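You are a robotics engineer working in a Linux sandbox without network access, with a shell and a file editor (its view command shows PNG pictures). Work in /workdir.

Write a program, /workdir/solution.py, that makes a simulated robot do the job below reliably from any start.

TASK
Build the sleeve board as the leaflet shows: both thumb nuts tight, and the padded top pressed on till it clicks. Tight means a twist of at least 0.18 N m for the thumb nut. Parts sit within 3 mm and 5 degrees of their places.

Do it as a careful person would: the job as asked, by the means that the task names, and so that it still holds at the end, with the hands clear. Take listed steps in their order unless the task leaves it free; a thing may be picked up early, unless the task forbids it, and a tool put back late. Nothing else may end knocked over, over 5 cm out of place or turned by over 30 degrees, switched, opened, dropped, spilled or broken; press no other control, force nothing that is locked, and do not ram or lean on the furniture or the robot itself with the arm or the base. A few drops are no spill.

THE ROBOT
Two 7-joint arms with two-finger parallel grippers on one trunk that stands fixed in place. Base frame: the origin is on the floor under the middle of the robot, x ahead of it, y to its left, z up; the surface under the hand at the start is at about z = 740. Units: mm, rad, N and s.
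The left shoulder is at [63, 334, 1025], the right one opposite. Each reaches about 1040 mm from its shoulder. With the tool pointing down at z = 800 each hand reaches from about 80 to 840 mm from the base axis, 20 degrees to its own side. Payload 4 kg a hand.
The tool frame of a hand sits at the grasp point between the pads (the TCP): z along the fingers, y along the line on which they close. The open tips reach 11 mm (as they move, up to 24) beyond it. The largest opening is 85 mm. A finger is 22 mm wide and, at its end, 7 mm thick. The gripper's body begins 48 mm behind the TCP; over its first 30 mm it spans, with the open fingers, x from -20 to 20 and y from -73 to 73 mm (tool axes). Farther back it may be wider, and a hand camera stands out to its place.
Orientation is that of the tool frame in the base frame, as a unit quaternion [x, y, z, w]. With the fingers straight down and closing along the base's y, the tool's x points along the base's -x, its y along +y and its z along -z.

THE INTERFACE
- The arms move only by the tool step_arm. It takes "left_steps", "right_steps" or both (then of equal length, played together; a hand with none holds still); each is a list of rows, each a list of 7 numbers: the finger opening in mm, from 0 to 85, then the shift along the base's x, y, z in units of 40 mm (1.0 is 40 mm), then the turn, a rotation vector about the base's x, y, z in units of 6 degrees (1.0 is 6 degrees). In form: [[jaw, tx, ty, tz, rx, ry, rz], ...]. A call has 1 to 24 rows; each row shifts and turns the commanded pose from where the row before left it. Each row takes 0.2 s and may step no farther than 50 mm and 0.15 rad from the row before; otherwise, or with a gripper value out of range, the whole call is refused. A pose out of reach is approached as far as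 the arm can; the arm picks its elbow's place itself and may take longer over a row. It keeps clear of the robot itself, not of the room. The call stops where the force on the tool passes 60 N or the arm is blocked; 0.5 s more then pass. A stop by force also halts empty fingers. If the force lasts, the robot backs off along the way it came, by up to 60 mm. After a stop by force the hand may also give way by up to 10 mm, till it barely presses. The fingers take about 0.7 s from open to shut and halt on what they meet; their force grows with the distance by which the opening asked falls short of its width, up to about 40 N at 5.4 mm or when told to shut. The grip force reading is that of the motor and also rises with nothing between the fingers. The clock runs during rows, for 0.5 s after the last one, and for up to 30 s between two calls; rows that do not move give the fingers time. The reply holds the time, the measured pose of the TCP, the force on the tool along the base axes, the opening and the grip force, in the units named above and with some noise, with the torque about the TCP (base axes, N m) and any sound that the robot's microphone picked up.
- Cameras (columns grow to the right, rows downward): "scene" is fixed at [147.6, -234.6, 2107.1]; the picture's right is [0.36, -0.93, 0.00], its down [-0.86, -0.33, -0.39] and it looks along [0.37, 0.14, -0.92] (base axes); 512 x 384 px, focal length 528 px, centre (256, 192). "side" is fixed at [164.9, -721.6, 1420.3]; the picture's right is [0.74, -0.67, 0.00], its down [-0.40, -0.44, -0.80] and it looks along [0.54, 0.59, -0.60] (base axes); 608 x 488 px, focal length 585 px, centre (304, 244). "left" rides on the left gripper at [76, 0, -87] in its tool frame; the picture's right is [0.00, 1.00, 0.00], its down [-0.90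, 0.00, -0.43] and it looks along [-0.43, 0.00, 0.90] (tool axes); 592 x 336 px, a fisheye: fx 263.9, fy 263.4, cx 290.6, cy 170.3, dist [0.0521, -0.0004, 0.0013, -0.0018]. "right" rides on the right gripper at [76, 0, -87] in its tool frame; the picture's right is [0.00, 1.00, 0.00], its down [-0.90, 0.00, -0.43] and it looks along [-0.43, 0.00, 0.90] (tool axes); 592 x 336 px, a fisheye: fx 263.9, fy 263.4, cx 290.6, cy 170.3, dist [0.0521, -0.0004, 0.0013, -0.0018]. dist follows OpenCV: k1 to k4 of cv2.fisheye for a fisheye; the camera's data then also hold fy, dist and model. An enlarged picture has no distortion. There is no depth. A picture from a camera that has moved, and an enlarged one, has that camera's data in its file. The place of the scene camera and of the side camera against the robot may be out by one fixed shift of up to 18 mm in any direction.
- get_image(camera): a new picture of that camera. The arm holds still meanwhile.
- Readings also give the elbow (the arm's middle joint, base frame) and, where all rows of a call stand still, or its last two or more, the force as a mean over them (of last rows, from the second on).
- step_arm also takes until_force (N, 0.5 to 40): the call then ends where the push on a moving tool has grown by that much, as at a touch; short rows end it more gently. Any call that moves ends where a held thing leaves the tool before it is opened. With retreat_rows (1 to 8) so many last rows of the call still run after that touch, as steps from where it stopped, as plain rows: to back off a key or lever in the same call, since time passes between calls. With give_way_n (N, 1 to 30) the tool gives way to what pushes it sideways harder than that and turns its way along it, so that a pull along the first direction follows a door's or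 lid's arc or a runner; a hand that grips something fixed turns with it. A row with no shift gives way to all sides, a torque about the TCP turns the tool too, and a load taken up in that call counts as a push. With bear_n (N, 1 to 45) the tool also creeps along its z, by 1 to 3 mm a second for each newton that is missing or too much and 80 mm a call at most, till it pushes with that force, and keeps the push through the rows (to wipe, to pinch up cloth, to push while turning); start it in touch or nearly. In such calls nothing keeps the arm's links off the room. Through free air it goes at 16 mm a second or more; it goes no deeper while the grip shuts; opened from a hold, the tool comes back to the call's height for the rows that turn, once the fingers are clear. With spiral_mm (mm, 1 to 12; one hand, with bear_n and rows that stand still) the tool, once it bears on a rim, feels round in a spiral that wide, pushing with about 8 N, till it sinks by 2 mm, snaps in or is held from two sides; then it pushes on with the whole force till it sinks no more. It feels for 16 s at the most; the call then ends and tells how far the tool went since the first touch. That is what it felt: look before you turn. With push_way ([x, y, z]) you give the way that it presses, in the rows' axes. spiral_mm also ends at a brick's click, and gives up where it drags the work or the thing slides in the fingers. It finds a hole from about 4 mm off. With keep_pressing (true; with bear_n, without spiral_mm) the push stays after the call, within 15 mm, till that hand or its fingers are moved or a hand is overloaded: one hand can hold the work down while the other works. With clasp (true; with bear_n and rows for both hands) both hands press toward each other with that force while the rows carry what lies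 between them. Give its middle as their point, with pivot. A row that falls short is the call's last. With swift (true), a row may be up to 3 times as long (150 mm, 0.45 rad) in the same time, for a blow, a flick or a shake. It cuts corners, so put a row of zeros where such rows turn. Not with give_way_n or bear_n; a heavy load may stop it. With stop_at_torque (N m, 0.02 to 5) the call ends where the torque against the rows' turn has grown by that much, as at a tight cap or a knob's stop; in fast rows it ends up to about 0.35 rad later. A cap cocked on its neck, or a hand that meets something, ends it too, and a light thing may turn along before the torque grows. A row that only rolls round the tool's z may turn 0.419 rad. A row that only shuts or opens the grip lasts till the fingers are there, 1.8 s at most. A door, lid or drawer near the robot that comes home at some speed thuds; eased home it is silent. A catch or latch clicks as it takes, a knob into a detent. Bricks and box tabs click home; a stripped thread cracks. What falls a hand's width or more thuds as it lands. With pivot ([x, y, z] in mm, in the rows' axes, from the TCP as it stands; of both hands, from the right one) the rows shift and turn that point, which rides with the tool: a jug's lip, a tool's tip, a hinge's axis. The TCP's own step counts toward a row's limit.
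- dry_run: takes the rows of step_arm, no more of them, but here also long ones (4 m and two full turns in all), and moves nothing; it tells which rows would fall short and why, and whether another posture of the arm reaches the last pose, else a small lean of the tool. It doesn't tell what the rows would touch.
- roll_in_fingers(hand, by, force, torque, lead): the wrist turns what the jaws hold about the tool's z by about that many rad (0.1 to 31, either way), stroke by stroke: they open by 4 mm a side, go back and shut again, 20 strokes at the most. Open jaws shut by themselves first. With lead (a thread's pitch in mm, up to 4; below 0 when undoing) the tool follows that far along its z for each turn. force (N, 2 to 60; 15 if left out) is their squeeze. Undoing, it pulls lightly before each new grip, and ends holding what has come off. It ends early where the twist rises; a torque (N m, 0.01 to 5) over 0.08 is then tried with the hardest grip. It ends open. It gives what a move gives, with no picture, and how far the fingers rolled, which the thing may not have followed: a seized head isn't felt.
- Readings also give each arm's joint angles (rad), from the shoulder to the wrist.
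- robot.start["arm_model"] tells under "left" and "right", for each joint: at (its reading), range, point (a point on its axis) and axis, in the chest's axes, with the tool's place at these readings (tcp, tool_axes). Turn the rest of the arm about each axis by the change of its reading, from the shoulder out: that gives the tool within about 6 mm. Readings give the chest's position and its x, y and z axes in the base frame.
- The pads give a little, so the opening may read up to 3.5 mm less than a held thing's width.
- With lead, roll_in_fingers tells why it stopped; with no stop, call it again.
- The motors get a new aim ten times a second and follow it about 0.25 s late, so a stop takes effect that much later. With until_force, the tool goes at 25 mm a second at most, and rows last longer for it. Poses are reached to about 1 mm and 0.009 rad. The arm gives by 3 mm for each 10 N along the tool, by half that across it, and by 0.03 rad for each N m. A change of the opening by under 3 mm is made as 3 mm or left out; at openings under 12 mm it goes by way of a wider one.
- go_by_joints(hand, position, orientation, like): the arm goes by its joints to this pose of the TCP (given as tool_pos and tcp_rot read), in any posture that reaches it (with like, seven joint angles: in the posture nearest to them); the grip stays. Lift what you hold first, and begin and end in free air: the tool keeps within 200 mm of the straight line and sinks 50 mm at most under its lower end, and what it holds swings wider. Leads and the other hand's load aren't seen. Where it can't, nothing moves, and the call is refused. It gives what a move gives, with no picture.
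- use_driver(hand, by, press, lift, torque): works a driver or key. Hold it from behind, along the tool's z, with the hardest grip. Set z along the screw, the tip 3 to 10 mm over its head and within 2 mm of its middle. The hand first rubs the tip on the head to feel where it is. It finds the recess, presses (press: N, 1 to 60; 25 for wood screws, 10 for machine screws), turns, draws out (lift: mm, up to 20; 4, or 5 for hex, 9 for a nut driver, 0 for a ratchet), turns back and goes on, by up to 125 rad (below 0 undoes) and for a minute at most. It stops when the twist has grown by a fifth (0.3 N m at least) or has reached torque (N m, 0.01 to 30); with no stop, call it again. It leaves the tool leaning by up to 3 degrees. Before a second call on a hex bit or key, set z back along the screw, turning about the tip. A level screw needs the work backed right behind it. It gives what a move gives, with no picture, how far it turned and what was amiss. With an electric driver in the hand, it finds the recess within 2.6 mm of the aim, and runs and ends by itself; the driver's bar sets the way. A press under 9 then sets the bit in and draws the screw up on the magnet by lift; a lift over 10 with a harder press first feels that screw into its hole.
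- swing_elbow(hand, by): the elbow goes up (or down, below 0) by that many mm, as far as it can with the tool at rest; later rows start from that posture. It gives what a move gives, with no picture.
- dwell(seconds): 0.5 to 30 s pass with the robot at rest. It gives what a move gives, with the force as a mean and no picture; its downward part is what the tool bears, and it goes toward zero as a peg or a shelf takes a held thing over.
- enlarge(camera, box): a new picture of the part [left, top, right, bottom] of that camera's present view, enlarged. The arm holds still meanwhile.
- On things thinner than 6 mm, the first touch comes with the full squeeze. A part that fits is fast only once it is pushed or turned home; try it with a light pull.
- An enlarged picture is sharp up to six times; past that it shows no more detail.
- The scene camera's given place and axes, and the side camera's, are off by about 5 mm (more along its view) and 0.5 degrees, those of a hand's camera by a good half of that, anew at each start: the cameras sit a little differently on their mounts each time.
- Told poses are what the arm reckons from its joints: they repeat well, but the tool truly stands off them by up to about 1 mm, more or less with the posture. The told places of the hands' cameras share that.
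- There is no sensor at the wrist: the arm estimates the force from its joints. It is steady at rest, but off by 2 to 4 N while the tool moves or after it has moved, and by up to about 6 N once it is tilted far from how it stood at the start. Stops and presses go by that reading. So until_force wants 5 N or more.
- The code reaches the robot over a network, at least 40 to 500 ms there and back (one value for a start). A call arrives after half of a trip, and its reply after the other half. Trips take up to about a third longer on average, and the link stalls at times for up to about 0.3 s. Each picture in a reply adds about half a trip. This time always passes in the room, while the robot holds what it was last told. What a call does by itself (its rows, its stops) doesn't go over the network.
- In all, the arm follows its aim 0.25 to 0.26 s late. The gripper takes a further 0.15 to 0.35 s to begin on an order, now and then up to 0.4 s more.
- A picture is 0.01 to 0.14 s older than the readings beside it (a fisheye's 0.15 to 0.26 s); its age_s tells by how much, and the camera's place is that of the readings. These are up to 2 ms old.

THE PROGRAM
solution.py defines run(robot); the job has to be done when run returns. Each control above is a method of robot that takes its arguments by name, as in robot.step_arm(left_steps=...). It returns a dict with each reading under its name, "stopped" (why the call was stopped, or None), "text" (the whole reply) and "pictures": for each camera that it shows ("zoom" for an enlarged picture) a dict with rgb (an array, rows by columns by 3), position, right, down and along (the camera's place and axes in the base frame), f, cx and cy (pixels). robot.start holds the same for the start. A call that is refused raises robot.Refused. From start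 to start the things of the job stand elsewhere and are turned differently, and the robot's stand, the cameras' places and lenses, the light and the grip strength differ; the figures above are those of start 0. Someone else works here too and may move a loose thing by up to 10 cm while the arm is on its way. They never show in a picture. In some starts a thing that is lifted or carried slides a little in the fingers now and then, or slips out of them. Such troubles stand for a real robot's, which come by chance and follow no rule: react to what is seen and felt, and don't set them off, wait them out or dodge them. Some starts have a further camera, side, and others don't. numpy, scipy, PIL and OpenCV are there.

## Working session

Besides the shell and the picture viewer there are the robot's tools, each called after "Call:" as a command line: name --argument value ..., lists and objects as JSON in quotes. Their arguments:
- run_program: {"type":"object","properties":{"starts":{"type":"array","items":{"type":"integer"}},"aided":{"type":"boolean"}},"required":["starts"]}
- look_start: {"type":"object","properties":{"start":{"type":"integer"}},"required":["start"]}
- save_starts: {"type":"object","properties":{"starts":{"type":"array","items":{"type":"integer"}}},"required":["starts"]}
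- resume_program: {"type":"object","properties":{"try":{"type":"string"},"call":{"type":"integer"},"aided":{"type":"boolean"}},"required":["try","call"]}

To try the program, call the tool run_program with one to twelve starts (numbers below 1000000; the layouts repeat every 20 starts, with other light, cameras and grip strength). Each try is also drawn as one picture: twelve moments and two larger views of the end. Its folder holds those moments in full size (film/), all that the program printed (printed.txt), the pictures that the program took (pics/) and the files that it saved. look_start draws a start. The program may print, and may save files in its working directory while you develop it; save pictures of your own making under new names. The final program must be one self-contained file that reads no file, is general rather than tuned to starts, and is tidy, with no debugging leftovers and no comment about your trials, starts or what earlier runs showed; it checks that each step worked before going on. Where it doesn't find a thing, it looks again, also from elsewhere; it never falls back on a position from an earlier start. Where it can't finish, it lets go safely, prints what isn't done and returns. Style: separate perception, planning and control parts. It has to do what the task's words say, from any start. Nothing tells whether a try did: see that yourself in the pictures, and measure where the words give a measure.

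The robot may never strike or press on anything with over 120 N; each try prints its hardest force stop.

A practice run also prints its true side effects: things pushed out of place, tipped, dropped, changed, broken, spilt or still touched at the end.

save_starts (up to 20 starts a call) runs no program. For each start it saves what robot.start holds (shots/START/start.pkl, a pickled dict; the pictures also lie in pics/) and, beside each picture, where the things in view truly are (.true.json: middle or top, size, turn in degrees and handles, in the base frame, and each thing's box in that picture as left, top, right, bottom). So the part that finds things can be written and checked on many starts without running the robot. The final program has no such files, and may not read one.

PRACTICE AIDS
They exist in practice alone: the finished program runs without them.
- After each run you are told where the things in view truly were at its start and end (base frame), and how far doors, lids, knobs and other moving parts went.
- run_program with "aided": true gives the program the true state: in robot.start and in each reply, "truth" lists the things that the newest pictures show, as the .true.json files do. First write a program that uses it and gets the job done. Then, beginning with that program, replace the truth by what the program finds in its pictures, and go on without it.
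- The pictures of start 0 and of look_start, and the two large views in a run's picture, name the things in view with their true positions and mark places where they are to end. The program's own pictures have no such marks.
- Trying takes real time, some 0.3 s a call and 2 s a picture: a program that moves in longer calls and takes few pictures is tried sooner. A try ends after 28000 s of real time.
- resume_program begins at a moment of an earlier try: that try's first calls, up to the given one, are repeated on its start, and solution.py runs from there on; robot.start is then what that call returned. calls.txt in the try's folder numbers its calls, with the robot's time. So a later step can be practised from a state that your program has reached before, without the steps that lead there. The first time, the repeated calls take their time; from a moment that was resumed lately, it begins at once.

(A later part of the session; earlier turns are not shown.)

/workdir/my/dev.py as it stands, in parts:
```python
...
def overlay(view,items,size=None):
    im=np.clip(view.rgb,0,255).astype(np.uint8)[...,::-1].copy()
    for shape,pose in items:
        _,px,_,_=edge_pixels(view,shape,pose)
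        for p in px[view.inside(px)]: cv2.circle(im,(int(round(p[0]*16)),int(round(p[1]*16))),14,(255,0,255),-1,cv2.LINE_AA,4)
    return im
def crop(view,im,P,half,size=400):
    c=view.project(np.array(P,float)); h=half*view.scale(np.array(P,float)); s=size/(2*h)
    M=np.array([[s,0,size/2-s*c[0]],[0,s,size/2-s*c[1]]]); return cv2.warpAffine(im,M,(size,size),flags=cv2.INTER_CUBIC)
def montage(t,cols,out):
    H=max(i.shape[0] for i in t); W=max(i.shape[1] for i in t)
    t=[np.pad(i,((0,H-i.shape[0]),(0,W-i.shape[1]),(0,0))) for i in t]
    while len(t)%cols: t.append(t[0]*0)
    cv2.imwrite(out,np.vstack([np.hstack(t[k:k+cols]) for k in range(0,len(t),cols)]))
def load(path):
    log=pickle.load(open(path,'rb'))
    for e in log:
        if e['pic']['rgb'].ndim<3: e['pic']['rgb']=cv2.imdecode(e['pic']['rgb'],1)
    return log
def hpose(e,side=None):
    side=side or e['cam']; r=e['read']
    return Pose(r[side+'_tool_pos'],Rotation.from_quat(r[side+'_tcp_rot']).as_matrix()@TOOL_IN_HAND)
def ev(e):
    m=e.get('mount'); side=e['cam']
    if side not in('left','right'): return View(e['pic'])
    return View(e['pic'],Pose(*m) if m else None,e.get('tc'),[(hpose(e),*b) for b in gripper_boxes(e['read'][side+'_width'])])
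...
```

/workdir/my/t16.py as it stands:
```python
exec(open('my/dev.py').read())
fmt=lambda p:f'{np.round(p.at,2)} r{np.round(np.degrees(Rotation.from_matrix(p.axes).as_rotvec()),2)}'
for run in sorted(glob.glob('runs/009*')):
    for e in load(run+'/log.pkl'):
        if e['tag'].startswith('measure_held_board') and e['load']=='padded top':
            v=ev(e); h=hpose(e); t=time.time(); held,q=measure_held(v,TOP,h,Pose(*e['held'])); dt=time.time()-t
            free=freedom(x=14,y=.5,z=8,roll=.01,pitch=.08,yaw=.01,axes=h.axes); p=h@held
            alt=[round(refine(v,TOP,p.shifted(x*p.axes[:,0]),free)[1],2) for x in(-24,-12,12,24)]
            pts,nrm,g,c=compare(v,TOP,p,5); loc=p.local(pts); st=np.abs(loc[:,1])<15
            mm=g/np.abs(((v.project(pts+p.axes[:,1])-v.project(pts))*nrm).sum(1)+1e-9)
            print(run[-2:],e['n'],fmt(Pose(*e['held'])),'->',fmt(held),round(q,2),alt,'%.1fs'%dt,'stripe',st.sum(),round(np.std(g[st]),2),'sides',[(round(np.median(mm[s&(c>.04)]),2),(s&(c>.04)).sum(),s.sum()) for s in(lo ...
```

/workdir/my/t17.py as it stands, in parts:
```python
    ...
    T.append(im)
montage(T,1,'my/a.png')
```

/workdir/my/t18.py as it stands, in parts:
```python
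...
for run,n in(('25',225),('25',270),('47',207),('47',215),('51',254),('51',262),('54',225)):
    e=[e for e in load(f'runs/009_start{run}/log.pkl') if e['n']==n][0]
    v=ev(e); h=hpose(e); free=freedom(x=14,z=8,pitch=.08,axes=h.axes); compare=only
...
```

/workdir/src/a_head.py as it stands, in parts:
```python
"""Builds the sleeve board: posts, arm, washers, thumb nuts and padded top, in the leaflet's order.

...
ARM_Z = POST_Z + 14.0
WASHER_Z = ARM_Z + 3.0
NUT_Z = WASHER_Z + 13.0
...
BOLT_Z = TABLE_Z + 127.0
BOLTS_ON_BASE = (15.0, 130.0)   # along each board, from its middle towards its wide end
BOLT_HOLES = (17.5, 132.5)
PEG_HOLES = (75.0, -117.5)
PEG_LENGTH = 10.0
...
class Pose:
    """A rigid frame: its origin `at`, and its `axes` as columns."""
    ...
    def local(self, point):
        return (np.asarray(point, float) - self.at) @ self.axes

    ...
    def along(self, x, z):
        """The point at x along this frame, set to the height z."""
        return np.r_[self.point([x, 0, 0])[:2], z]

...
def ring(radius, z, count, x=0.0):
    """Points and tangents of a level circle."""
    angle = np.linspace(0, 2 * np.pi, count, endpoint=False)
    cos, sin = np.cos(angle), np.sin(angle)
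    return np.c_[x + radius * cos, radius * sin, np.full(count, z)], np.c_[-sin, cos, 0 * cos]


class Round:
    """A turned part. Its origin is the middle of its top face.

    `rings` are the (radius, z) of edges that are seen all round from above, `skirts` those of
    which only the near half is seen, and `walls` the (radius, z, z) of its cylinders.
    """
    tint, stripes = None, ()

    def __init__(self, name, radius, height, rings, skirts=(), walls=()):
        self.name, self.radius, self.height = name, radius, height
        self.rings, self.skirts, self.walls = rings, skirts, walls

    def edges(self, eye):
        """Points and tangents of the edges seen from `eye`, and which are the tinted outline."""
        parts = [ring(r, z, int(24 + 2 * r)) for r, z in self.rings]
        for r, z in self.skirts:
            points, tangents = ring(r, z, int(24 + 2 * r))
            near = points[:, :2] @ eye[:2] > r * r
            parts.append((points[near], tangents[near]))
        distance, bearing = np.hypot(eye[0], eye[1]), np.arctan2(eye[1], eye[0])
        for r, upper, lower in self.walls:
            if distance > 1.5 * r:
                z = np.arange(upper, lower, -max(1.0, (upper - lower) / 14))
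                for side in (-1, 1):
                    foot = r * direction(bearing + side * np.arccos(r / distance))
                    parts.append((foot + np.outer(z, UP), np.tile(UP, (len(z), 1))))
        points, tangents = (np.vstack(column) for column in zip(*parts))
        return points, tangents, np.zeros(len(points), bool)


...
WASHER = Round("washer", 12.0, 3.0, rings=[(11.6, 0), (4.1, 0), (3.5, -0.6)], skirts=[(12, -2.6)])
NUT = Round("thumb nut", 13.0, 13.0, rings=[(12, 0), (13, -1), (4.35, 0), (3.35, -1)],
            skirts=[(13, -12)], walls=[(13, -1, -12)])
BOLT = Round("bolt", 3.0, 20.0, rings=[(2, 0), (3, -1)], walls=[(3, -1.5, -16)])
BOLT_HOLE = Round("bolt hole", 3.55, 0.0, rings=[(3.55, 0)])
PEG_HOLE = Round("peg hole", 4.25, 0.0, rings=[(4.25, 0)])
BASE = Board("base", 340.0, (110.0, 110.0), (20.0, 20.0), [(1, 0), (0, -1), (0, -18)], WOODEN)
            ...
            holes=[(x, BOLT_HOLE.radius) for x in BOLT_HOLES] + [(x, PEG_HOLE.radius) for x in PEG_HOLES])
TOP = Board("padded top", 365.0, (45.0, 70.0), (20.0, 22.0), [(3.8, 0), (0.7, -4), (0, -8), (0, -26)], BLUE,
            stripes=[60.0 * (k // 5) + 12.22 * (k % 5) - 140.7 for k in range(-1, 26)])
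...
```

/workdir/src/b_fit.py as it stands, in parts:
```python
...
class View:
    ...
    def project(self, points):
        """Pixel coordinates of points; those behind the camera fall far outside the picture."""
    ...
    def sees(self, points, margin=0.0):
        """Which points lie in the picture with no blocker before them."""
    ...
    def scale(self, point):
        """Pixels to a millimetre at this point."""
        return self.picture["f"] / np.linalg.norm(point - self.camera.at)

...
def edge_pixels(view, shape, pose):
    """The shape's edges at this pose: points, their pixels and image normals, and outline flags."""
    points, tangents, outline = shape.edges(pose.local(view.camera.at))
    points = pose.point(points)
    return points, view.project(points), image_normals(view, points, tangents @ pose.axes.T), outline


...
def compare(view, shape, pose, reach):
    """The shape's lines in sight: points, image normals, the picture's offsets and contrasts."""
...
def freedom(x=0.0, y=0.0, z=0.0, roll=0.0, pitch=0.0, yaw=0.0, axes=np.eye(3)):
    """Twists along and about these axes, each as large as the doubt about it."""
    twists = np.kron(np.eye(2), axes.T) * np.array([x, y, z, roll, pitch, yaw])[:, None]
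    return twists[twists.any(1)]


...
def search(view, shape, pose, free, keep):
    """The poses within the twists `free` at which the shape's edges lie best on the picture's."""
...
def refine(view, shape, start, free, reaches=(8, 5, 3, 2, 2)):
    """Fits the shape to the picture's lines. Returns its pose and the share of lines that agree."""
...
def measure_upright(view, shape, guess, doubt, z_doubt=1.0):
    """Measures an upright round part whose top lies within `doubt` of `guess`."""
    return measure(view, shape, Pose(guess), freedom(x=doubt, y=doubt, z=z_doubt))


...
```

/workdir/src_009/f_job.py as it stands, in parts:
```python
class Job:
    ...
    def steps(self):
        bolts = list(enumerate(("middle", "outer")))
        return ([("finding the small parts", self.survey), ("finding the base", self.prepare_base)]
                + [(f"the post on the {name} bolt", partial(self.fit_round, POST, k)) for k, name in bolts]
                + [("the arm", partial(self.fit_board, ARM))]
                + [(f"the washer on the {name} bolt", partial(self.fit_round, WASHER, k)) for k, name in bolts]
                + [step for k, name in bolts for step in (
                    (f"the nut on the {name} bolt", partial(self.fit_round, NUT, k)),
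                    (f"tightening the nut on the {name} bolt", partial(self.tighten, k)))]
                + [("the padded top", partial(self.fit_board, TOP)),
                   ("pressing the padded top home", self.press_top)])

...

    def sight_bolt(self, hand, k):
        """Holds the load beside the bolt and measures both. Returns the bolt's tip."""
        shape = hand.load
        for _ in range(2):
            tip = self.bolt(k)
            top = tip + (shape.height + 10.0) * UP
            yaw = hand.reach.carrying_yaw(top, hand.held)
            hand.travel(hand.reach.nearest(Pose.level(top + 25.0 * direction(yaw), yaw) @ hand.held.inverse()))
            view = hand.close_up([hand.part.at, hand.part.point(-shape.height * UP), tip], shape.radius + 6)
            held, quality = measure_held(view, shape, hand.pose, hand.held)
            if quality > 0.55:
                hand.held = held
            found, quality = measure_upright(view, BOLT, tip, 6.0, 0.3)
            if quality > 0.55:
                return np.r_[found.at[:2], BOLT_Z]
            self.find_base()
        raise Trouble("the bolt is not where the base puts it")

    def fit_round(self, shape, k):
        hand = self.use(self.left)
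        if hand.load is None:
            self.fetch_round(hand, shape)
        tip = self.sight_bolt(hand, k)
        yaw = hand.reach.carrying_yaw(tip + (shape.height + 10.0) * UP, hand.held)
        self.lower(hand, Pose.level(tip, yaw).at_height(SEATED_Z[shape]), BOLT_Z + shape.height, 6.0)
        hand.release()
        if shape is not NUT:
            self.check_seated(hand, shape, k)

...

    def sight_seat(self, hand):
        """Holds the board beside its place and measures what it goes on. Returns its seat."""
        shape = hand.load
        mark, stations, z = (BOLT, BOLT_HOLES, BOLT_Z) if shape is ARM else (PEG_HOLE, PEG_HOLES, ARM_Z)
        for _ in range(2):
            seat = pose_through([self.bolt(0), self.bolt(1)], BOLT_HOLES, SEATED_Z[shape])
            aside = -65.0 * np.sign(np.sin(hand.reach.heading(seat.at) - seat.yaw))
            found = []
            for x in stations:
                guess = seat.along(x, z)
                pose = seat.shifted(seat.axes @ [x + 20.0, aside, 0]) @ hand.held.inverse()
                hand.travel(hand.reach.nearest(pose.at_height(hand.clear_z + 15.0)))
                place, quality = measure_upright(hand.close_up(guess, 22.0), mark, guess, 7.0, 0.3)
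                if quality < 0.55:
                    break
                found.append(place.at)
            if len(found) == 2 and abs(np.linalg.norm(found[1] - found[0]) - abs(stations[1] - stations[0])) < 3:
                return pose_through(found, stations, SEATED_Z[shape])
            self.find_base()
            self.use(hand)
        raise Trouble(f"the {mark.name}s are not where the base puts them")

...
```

```bash
cd /workdir && sed -i 's/\[(3.8, 0), (0.7, -4), (0, -8), (0, -26)\]/[(4.1, 0), (1, -4), (0, -8), (0, -26)]/' src/a_head.py && python3 my/t16.py 2>&1 | sed 's/np.float64//g; s/np.int64//g' | cut -c1-190; cat > my/t19.py <<'E'
exec(open('my/dev.py').read())
log=[e for e in load('runs/011_start23/log.pkl') if e['cam']=='right' and e['pic'].get('model')!='fisheye']
m=pickle.load(open('my/m23.pkl','rb')); arm=Pose(m[2],m[3])
marks=[(NUT,arm.along(17.5,NUT_Z)),(WASHER,arm.along(132.5,WASHER_Z)),(PEG_HOLE,arm.along(75,ARM_Z)),(PEG_HOLE,arm.along(-117.5,ARM_Z))]
for sh,p in marks:
  print(sh.name)
  for e in log:
    e['mount']=m[:2]; v=ev(e)
    if not v.sees(p[None],30)[0] or v.scale(p)<2.2: continue
    f,q=measure_upright(v,sh,p,4.0,5)
    g,_=refine(v,sh,Pose(p),freedom(x=3,y=3)); out=[]
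    for r,z in sh.rings:
        R=Round('r',r,0,rings=[(r,z)]); pts,n,gap,c=compare(v,R,g,2.5)
        rad=(pts-g.at)*[1,1,0]/r; s=((v.project(pts+.01*rad)-v.project(pts))*n).sum(1)*100
        out.append('%.2f(%d%%)'%(np.median((gap/s)[c>.04]) if (c>.04).any() else 9,100*np.mean(c>.04)))
    print('  ',e['n'],'dist %.0f'%np.linalg.norm(p-v.camera.at),'dz %.2f'%(f.at[2]-p[2]),round(q,2),arm.local(g.at)[:2].round(2),*out)
E
python3 my/t19.py 2>&1 | grep -v Warn
```

```text
25 225 [-13.16   0.     2.33] r[ 0.25 -2.08  0.13] -> [-13.85   0.27   4.71] r[ 0.34 -2.01 -0.19] 0.71 [0.45, 0.54, 0.58, 0.54] 0.5s stripe 48 0.27 sides [((-0.1), (13), (25)), ((-0.03), (16
25 270 [-13.16   0.     2.33] r[ 0.25 -2.08  0.13] -> [-13.79   0.34   4.72] r[ 0.35 -2.55 -0.23] 0.92 [0.6, 0.66, 0.8, 0.64] 0.5s stripe 48 0.31 sides [((-0.02), (23), (25)), ((-0.1), (22),
47 207 [-13.66   0.     2.27] r[ 0.35 -2.7   0.03] -> [-16.11  -0.11   5.75] r[ 0.5  -2.6   0.14] 0.76 [0.41, 0.55, 0.69, 0.58] 0.6s stripe 40 1.91 sides [((-0.02), (17), (25)), ((-0.08), (1
47 215 [-13.66   0.     2.27] r[ 0.35 -2.7   0.03] -> [-16.08   0.17   5.71] r[ 0.49 -2.68  0.16] 0.93 [0.59, 0.73, 0.78, 0.64] 0.6s stripe 40 0.26 sides [((-0.04), (23), (24)), ((-0.03), (2
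51 254 [-13.13   0.     4.09] r[-0.34  0.24  0.03] -> [-14.46   0.06   6.77] r[-0.22  0.15 -0.04] 0.69 [0.41, 0.52, 0.6, 0.54] 0.5s stripe 44 0.27 sides [((-0.1), (10), (25)), ((-0.02), (20)
51 262 [-13.13   0.     4.09] r[-0.34  0.24  0.03] -> [-14.27   0.37   6.66] r[-0.19  0.17 -0.23] 0.95 [0.64, 0.71, 0.83, 0.73] 0.4s stripe 44 1.66 sides [((-0.03), (22), (24)), ((-0.06), (2
54 225 [-13.45   0.     4.03] r[-0.01 -0.11 -0.21] -> [-16.7    0.21   7.77] r[ 0.04 -0.2  -0.15] 0.74 [0.46, 0.57, 0.6, 0.6] 0.7s stripe 44 0.23 sides [((-0.09), (12), (23)), ((-0.01), (18)
thumb nut
   15 dist 279 dz 0.05 0.93 [17.51  0.15] -0.01(100%) -0.00(100%) -0.01(100%) -0.31(100%)
   18 dist 158 dz -0.12 0.91 [17.5  -0.05] -0.03(100%) -0.00(100%) -0.02(100%) 0.11(100%)
   21 dist 151 dz -0.59 0.92 [17.5   0.17] -0.03(100%) -0.05(96%) -0.03(100%) 0.03(100%)
   24 dist 157 dz -0.25 0.94 [17.51  0.13] -0.03(100%) -0.01(100%) -0.01(100%) -0.05(100%)
   27 dist 142 dz -0.02 0.95 [17.75 -0.04] -0.02(93%) 0.02(100%) -0.00(100%) 0.08(100%)
   30 dist 167 dz 0.39 0.9 [17.46  0.06] 0.00(95%) 0.01(98%) -0.01(100%) -0.05(93%)
   33 dist 181 dz 0.12 0.89 [17.75  0.25] 0.01(91%) -0.04(100%) -0.02(100%) -0.09(86%)
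   38 dist 352 dz 0.63 0.91 [17.55  0.09] 0.01(100%) 0.06(96%) -0.04(100%) -0.38(93%)
washer
   15 dist 304 dz -0.51 0.83 [131.82   0.34] -0.00(100%) -0.00(90%) 0.32(96%)
   18 dist 190 dz -0.77 0.94 [131.74   0.19] -0.01(100%) 0.00(100%) 0.13(92%)
   24 dist 210 dz -0.43 0.91 [131.74   0.35] -0.04(100%) 0.02(96%) 0.15(96%)
   27 dist 209 dz -0.63 0.93 [132.02   0.24] -0.04(100%) 0.02(93%) 0.11(100%)
   30 dist 175 dz -0.26 0.86 [131.75   0.07] -0.02(100%) 0.03(93%) 0.15(96%)
   33 dist 152 dz -0.37 0.87 [132.05   0.34] -0.02(100%) 0.04(100%) -0.01(93%)
   40 dist 395 dz -0.46 0.83 [131.98   0.19] 0.01(100%) 0.03(90%) 0.24(90%)
   48 dist 192 dz -0.12 0.82 [131.95   0.39] -0.01(100%) 0.06(84%) 0.04(77%)
   50 dist 195 dz -0.55 0.78 [132.22   0.1 ] 0.05(100%) -0.18(81%) 0.05(70%)
   52 dist 220 dz 0.15 0.86 [131.75  -0.05] 0.00(100%) 0.06(93%) 0.07(80%)
peg hole
   15 dist 295 dz 2.21 1.0 [75.    0.26] 0.07(100%)
   18 dist 173 dz -0.12 0.97 [74.96  0.06] 0.04(100%)
   21 dist 190 dz 0.87 1.0 [74.9   0.31] 0.04(100%)
   24 dist 184 dz 1.03 1.0 [74.96  0.28] 0.05(100%)
   27 dist 177 dz 0.70 1.0 [75.25  0.16] 0.05(100%)
   30 dist 170 dz 1.90 1.0 [74.95  0.11] 0.05(100%)
   33 dist 165 dz 2.43 1.0 [75.27  0.32] 0.06(100%)
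   38 dist 378 dz 3.49 1.0 [75.1   0.21] 0.04(100%)
peg hole
   16 dist 335 dz 3.42 1.0 [-117.07   -0.13] 0.07(100%)
   19 dist 235 dz 3.02 1.0 [-117.08   -0.33] 0.08(100%)
   31 dist 260 dz 2.71 1.0 [-117.43    0.21] 0.09(100%)
   34 dist 294 dz 3.17 1.0 [-117.31    0.16] 0.10(100%)
   39 dist 376 dz 3.73 1.0 [-116.98   -0.19] 0.07(100%)
   42 dist 205 dz 2.98 1.0 [-116.76   -0.77] 0.07(100%)
   44 dist 207 dz 3.32 1.0 [-116.95    0.05] 0.07(100%)
   46 dist 219 dz 2.33 0.91 [-116.87   -0.16] 0.06(90%)
```

```bash
cd /workdir && sed -i 's/PEG_HOLES = (75.0, -117.5)/PEG_HOLES = (75.0, -117.0)/; s/Round("peg hole", 4.25, 0.0, rings=\[(4.25, 0)\])/Round("peg hole", 4.3, 0.0, rings=[(4.3, 0)])/' src/a_head.py && cat > my/t20.py <<'E'
exec(open('my/dev.py').read())
TIP=Round('tip',3,1,rings=[(2,0)]); T=[]
for run in sorted(glob.glob('runs/009*')):
    out=[]
    for e in load(run+'/log.pkl'):
        if e['cam']=='scene' or e['base'] is None: continue
        t=e['tag'].split('<')[0]
        if t not in('sight_bolt','sight_seat','check_seated','prepare_base'): continue
        v=ev(e); b=Pose(*e['base']); top=e['load']=='padded top'
        P=[b.along(x,ARM_Z) for x in(72.5,-119.5)] if top else [b.along(x,BOLT_Z) for x in BOLTS_ON_BASE]
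        p=min(P,key=lambda p:np.linalg.norm(v.project(p)-296))
        sh=PEG_HOLE if top else BOLT
        free=freedom(x=16,y=16,z=.3); fits=sorted([refine(v,sh,s,free) for s in search(v,sh,Pose(p),free,5)],key=lambda f:-f[1])
        f,q=fits[0]; q2=max([x[1] for x in fits if np.linalg.norm(x[0].at-f.at)>1]+[0])
        tq=refine(v,TIP,f,freedom(x=.01,y=.01),(2,))[1]
        out.append(f"{e['n']}{t[6]}:{q:.2f}/{tq:.2f}/{q2:.2f}/{np.linalg.norm(f.at-p):.0f}")
        if top or q<0.68: T.append(crop(v,overlay(v,[(sh,f)]),f.at,9,240)); cv2.putText(T[-1],f"{run[-2:]} {out[-1]}",(2,12),0,.4,(0,255,255))
    print(run[-2:],*out)
montage(T[:32],8,'my/a.png')
E
python3 my/t20.py
```

```text
23 28b:0.71/0.75/0.51/1 37s:0.85/1.00/0.41/1 46b:0.72/0.43/0.49/0 55s:0.80/1.00/0.38/1 78s:0.74/1.00/0.47/0 80s:0.77/1.00/0.45/1 101b:0.79/1.00/0.45/1 109s:0.67/0.93/0.37/1 119b:0.73/0.86/0.51/1 127s:0.67/0.96/0.26/1 137b:0.88/1.00/0.43/1 151s:0.50/0.93/0.31/9 155s:0.00/0.00/0.00/0 159s:0.00/0.00/0.00/0 163s:0.00/0.00/0.00/0 167s:0.00/0.00/0.00/0 171s:0.00/0.00/0.00/0
25 22e:0.70/1.00/0.41/1 43b:0.80/0.61/0.73/1 52s:0.79/1.00/0.45/1 61b:0.38/0.43/0.00/18 70s:0.73/1.00/0.44/1 93s:0.86/1.00/0.43/2 95s:0.77/0.93/0.41/3 117b:0.85/1.00/0.50/1 125s:0.74/1.00/0.38/1 135b:0.80/1.00/0.47/1 143s:0.73/1.00/0.38/1 153b:0.91/1.00/0.50/1 166s:0.48/0.25/0.36/1 176b:0.90/1.00/0.51/1 190s:0.56/1.00/0.51/2 229s:0.81/0.11/0.00/4 240s:1.00/0.32/0.16/3 242s:0.69/0.21/0.00/4 253s:0.66/0.14/0.25/3 255s:0.88/0.25/0.22/4 266s:0.72/0.18/0.22/3 268s:0.66/0.18/0.00/4
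33 22e:0.69/1.00/0.45/1 43b:0.80/0.82/0.52/1 52s:0.79/1.00/0.60/1 61b:0.77/0.61/0.56/1 70s:0.73/1.00/0.53/1 93s:0.72/0.43/0.56/2 95s:0.76/0.86/0.59/2 118b:0.80/1.00/0.55/9 128s:0.56/1.00/0.36/9 138b:0.65/0.61/0.62/15 147b:0.69/0.75/0.62/1 157s:0.67/1.00/0.41/1
38 27b:0.72/0.82/0.41/2 36s:0.71/1.00/0.41/2 45b:0.73/0.43/0.40/3 54s:0.71/1.00/0.36/4 77s:0.74/0.43/0.56/0 79s:0.72/0.79/0.53/2 100b:0.77/0.57/0.41/2 110s:0.71/1.00/0.36/2 120b:0.72/0.64/0.41/4 130s:0.67/0.93/0.36/7
41 23e:0.71/1.00/0.43/0 44b:0.88/0.82/0.60/0 53s:0.78/1.00/0.51/0 62b:0.92/0.86/0.80/0 71s:0.73/1.00/0.45/1 94s:0.72/0.29/0.57/3 96s:0.77/1.00/0.57/2
47 27b:0.73/0.79/0.66/1 36s:0.77/1.00/0.44/0 45b:0.76/0.71/0.57/0 54s:0.72/1.00/0.42/0 77s:0.81/1.00/0.50/1 79s:0.85/1.00/0.48/1 100b:0.83/1.00/0.49/1 108s:0.74/0.93/0.41/0 118b:0.78/0.96/0.48/0 126s:0.76/1.00/0.37/0 136b:0.92/1.00/0.51/0 148s:0.49/0.68/0.26/0 158b:0.87/1.00/0.48/0 171s:0.58/0.86/0.40/0 211s:0.66/0.18/0.34/2 213s:0.66/0.18/0.31/2
51 23e:0.70/1.00/0.48/0 39e:0.72/1.00/0.40/1 55e:0.71/1.00/0.42/0 76b:0.83/0.82/0.56/0 85s:0.74/1.00/0.43/1 94b:0.80/0.64/0.51/1 103s:0.79/1.00/0.47/1 126s:0.72/0.71/0.56/1 128s:0.81/0.61/0.55/2 149b:0.83/1.00/0.51/1 157s:0.74/1.00/0.40/1 167b:0.78/1.00/0.47/1 175s:0.77/1.00/0.42/1 185b:0.81/1.00/0.51/1 197s:0.53/0.29/0.35/1 207b:0.83/1.00/0.57/1 219s:0.58/1.00/0.35/1 258s:1.00/0.57/0.28/1 260s:1.00/0.43/0.00/2
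54 23e:0.62/0.96/0.40/0 44b:0.00/0.00/0.00/0 53s:0.84/1.00/0.51/1 63b:0.90/0.75/0.72/1 72s:0.76/1.00/0.51/1 95s:0.79/1.00/0.63/2 97s:0.78/1.00/0.64/2 118b:0.79/1.00/0.55/1 126s:0.72/1.00/0.37/0 136b:0.83/1.00/0.55/1 144s:0.67/1.00/0.37/1 154b:0.88/1.00/0.51/1 168s:0.53/0.82/0.44/3 178b:0.88/1.00/0.47/4 190s:0.50/0.25/0.37/4 229s:0.75/0.36/0.31/2 247s:0.69/0.29/0.00/2 265s:0.69/0.21/0.12/2 283s:0.69/0.36/0.00/2 301s:0.69/0.25/0.00/2 318s:0.78/0.18/0.25/2
```

View /workdir/my/a.png

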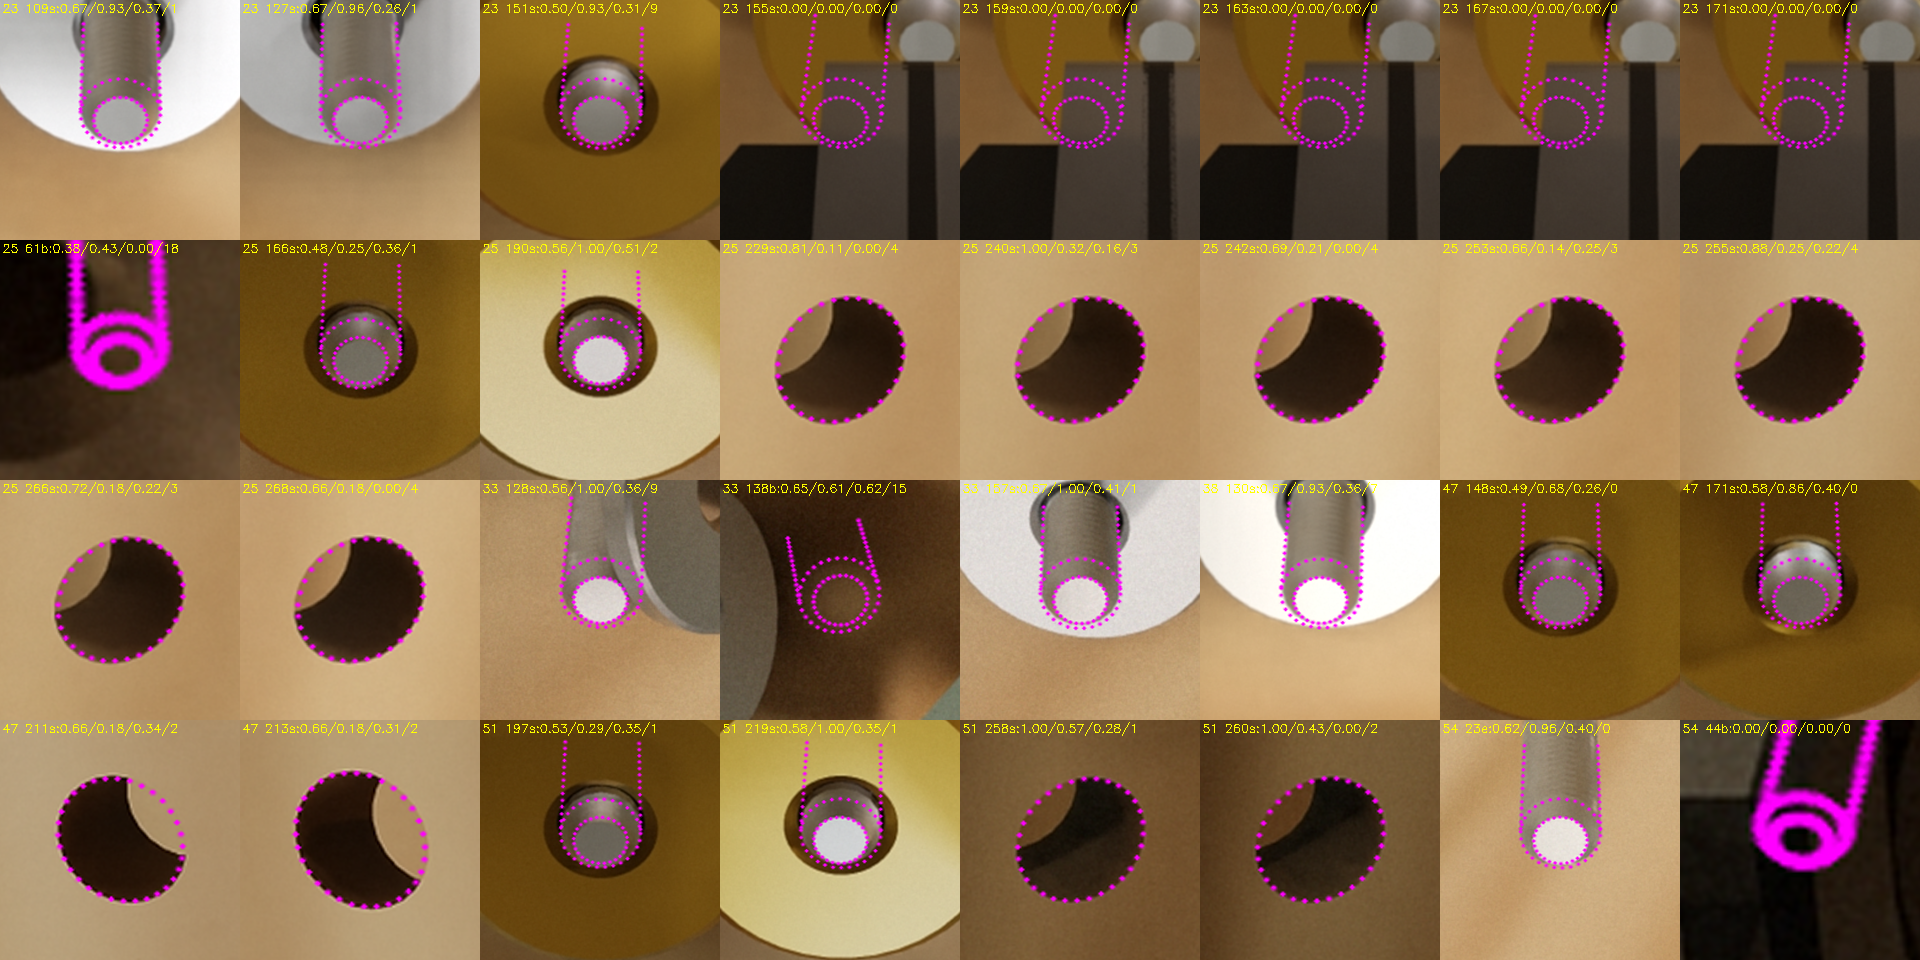

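```bash
cd /workdir && python3 - <<'E'
p='src/a_head.py'; s=open(p).read()
s=s.replace('''    `rings` are the (radius, z) of edges that are seen all round from above, `skirts` those of
    which only the near half is seen, and `walls` the (radius, z, z) of its cylinders.''','''    `rings` are the (radius, z) of edges that are seen all round from above. Of `skirts` only the
    near half is seen, and of `brows` the far one. `walls` are the (radius, z, z) of its cylinders.''')
s=s.replace("rings, skirts=(), walls=()):","rings, skirts=(), brows=(), walls=()):").replace("self.rings, self.skirts, self.walls = rings, skirts, walls","self.rings, self.skirts, self.brows, self.walls = rings, skirts, brows, walls")
s=s.replace('''        for r, z in self.skirts:
            points, tangents = ring(r, z, int(24 + 2 * r))
            near = points[:, :2] @ eye[:2] > r * r
            parts.append((points[near], tangents[near]))''','''        for halves, near in ((self.skirts, True), (self.brows, False)):
            for r, z in halves:
                points, tangents = ring(r, z, int(24 + 2 * r))
                seen = (points[:, :2] @ eye[:2] > r * r) == near
                parts.append((points[seen], tangents[seen]))''')
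s=s.replace("rings=[(2, 0), (3, -1)], walls=[(3, -1.5, -16)])","rings=[(2, 0)], brows=[(3, -1)], walls=[(3, -1.5, -10)])")
open(p,'w').write(s)
E
sed -i 's/out.append(f"{e\[.n.\]}{t\[6\]}:{q:.2f}\/{tq:.2f}\/{q2:.2f}\/{np.linalg.norm(f.at-p):.0f}")/out.append(f"{e[chr(110)]}{t[6]}:{q:.2f}\/{q2:.2f}")/' my/t20.py; python3 my/t20.py | sed 's/0\././g'
```

```text
23 28b:.75/.49 37s:.89/.51 46b:.73/.52 55s:.90/.41 78s:.82/.41 80s:.85/.43 101b:.90/.39 109s:.77/.28 119b:.79/.45 127s:.70/.26 137b:.93/.42 151s:.62/.36 155s:.00/.00 159s:.00/.00 163s:.00/.00 167s:.00/.00 171s:.00/.00
25 22e:.77/.34 43b:.82/.69 52s:.82/.58 61b:.59/.00 70s:.80/.45 93s:.90/.54 95s:.82/.37 117b:.90/.48 125s:.82/.32 135b:.90/.47 143s:.82/.34 153b:.97/.52 166s:.68/.37 176b:.93/.48 190s:.70/.47 229s:.81/.00 240s:1.00/.16 242s:.69/.00 253s:.66/.25 255s:.88/.22 266s:.72/.22 268s:.66/.00
33 22e:.75/.43 43b:.81/.56 52s:.79/.66 61b:.67/.61 70s:.75/.56 93s:.79/.66 95s:.81/.65 118b:.79/.61 128s:.66/.40 138b:.70/.64 147b:.69/.59 157s:.69/.52
38 27b:.72/.44 36s:.77/.44 45b:.80/.51 54s:.74/.40 77s:.84/.54 79s:.71/.55 100b:.79/.42 110s:.80/.28 120b:.80/.38 130s:.77/.36
41 23e:.79/.41 44b:.92/.75 53s:.82/.51 62b:.92/.69 71s:.82/.56 94s:.65/.65 96s:.77/.63
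47 27b:.77/.52 36s:.87/.38 45b:.74/.62 54s:.77/.44 77s:.92/.45 79s:.94/.53 100b:.90/.43 108s:.84/.34 118b:.84/.39 126s:.84/.31 136b:1.00/.44 148s:.58/.29 158b:.93/.51 171s:.62/.41 211s:.66/.34 213s:.66/.31
51 23e:.75/.40 39e:.79/.31 55e:.79/.41 76b:.82/.56 85s:.82/.54 94b:.82/.56 103s:.85/.49 126s:.73/.53 128s:.84/.55 149b:.85/.51 157s:.82/.36 167b:.80/.48 175s:.85/.46 185b:.87/.56 197s:.77/.34 207b:.89/.61 219s:.72/.39 258s:1.00/.28 260s:1.00/.00
54 23e:.72/.26 44b:.00/.00 53s:.94/.53 63b:.89/.72 72s:.84/.51 95s:.98/.56 97s:.87/.56 118b:.95/.53 126s:.87/.32 136b:.97/.56 144s:.84/.43 154b:1.00/.48 168s:.74/.34 178b:1.00/.56 190s:.68/.44 229s:.75/.31 247s:.69/.00 265s:.69/.12 283s:.69/.00 301s:.69/.00 318s:.78/.25
```

```bash
cd /workdir && cat > my/t21.py <<'E'
exec(open('my/dev.py').read())
T=[]
for run,ns in(('41',(94,96,44)),('33',(61,93,138,147)),('25',(43,)),('47',(45,)),('38',(79,))):
    L={e['n']:e for e in load(f'runs/009_start{run}/log.pkl')}
    for n in ns:
        e=L[n]; v=ev(e); b=Pose(*e['base']); P=[b.along(x,BOLT_Z) for x in BOLTS_ON_BASE]
        p=min(P,key=lambda p:np.linalg.norm(p[:2]-hpose(e).at[:2]))
        free=freedom(x=16,y=16,z=.3); fits=sorted([refine(v,BOLT,s,free) for s in search(v,BOLT,Pose(p),free,5)],key=lambda f:-f[1])
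        f,q=fits[0]; g,q2=[x for x in fits if np.linalg.norm(x[0].at-f.at)>1][0]
        raw=crop(v,overlay(v,[]),f.at,8,320); raw=np.clip(raw*(130/raw.mean()),0,255).astype(np.uint8); im=raw.copy(); s=320/(16*v.scale(f.at))
        for x,c in((f,(255,0,255)),(g,(0,255,0))):
            for px in (edge_pixels(v,BOLT,x)[1]-v.project(f.at))*s+160: cv2.circle(im,(int(px[0]),int(px[1])),1,c,-1)
        cv2.putText(im,f"{run} {n} {q:.2f} {q2:.2f} d{np.linalg.norm(g.at-f.at):.1f}",(2,14),0,.5,(0,255,255)); T+=[raw,im]
montage(T,6,'my/a.png')
E
python3 my/t21.py
```

```text
(no output)
```

View /workdir/my/a.png

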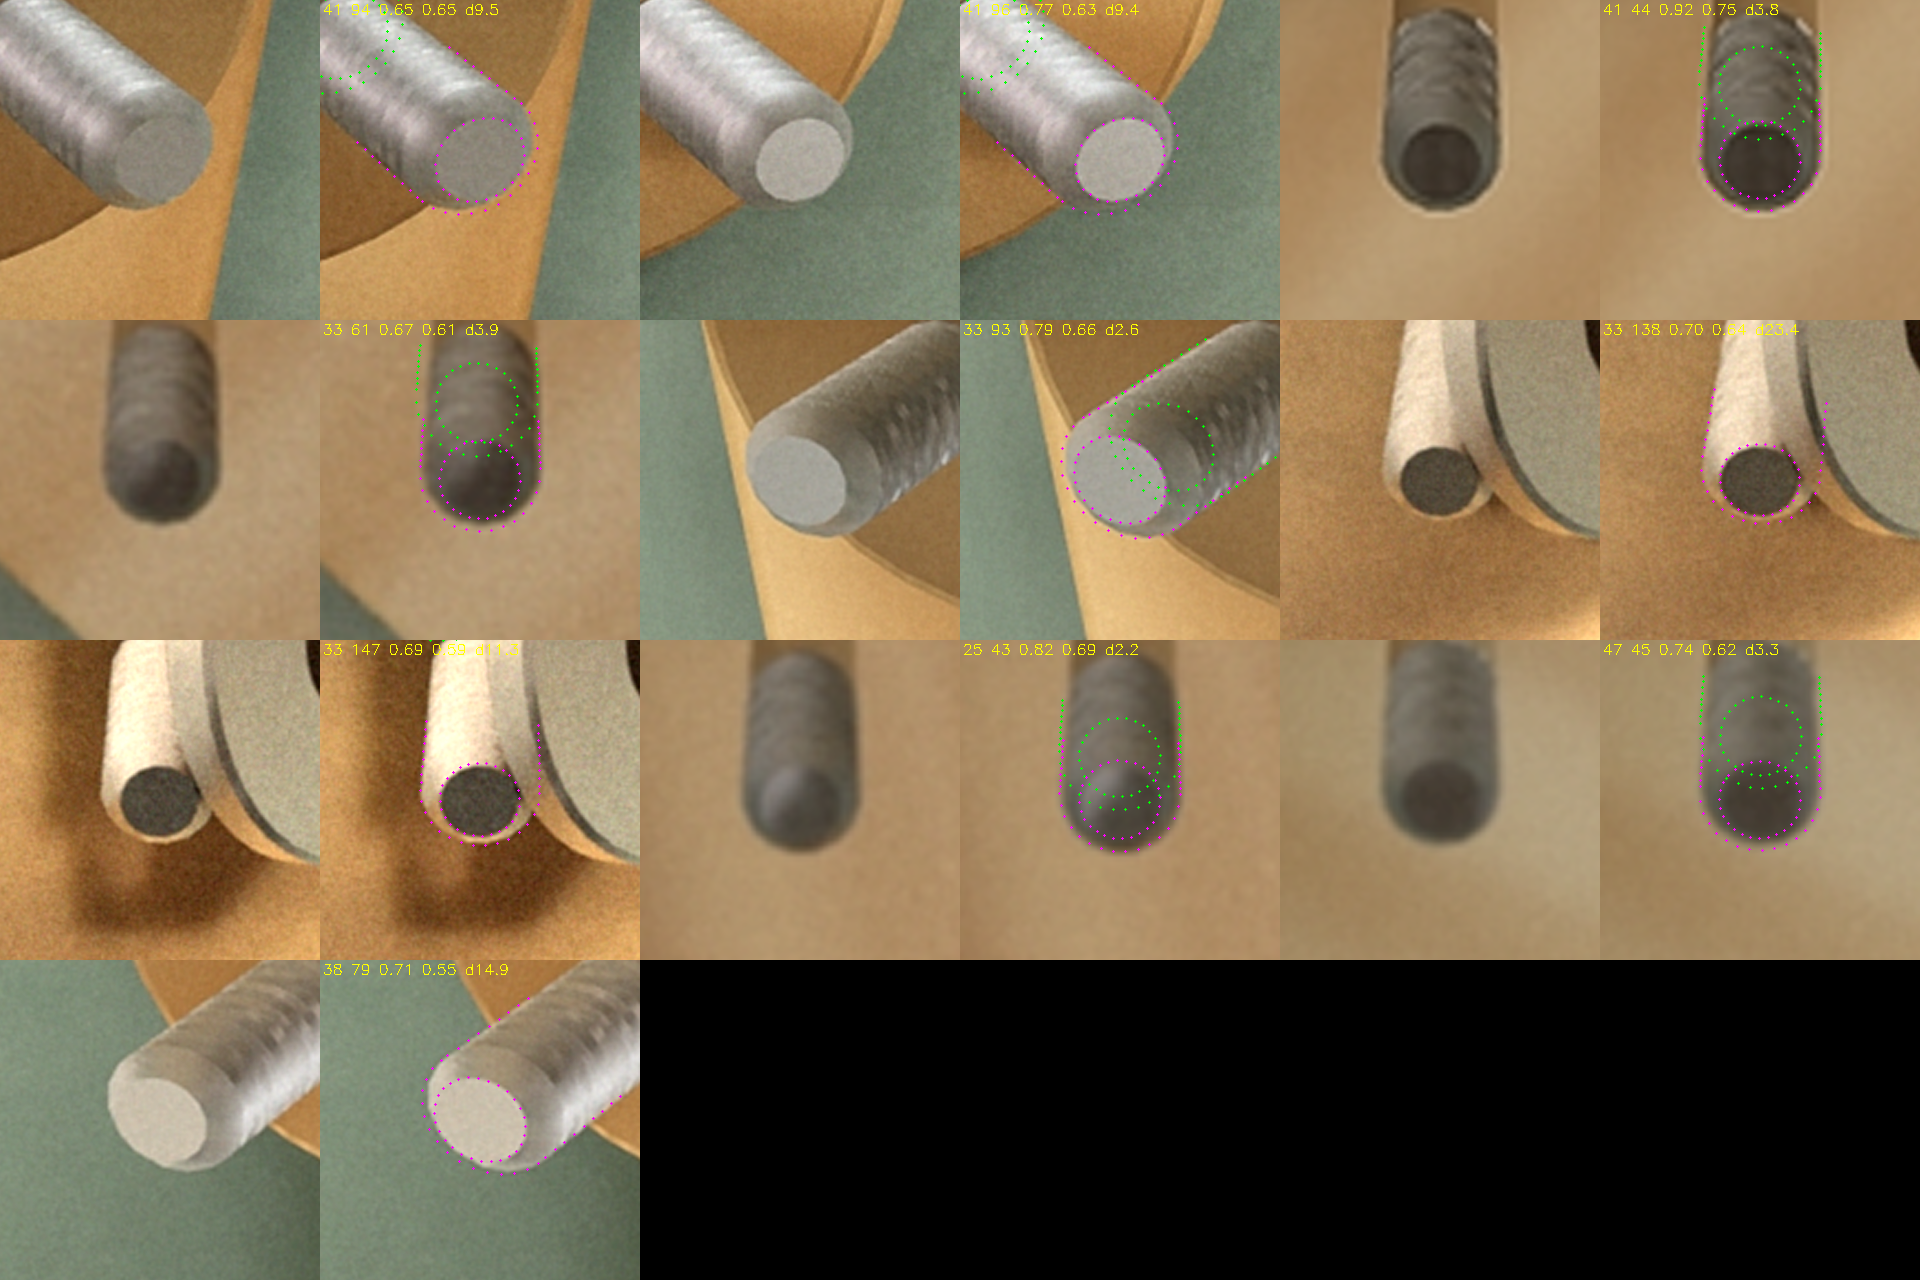

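```bash
cd /workdir && sed -i 's/brows=\[(3, -1)\], walls=\[(3, -1.5, -10)\]/brows=[(2.97, -1.5)] * 2, walls=[(2.97, -2, -10)]/' src/a_head.py && python3 my/t20.py | sed 's/0\././g; s/[0-9]*[a-z]://g'
```

```text
23 .85/.51 .99/.46 .78/.47 .95/.46 .95/.42 .96/.43 .92/.46 .97/.42 .95/.41 .88/.27 .92/.45 .91/.42 .00/.00 .00/.00 .00/.00 .00/.00 .00/.00
25 .97/.38 .85/.59 .95/.49 .00/.00 .97/.46 .93/.42 .75/.53 1.00/.45 .95/.41 1.00/.46 .95/.39 1.00/.47 .88/.43 .92/.51 .88/.42 .81/.00 1.00/.16 .69/.00 .66/.25 .88/.22 .72/.22 .66/.00
33 .95/.41 .89/.62 .97/.58 .76/.62 .92/.54 .89/.68 .74/.70 .97/.68 .82/.51 .90/.64 .91/.68 .99/.55
38 .78/.38 .82/.38 .85/.51 .86/.49 .88/.57 .92/.51 1.00/.45 1.00/.30 1.00/.51 .94/.32
41 .97/.39 .92/.80 .97/.57 .95/.74 1.00/.54 .82/.55 .95/.53
47 .85/.62 .97/.41 .84/.59 .88/.49 1.00/.46 .95/.64 1.00/.46 .90/.28 .92/.42 1.00/.26 1.00/.46 .86/.41 .95/.43 .84/.42 .66/.34 .66/.31
51 1.00/.36 .89/.39 .94/.43 .89/.53 .92/.58 .86/.62 .96/.59 .85/.55 .84/.53 1.00/.58 .97/.36 .89/.49 1.00/.42 1.00/.49 .86/.54 1.00/.45 .83/.50 1.00/.28 1.00/.00
54 .65/.43 .00/.00 .96/.55 .89/.66 .81/.54 .89/.47 .82/.53 .86/.53 .95/.39 .85/.57 .90/.41 .95/.53 .77/.46 1.00/.55 .77/.55 .75/.31 .69/.00 .69/.12 .69/.00 .69/.00 .78/.25
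```

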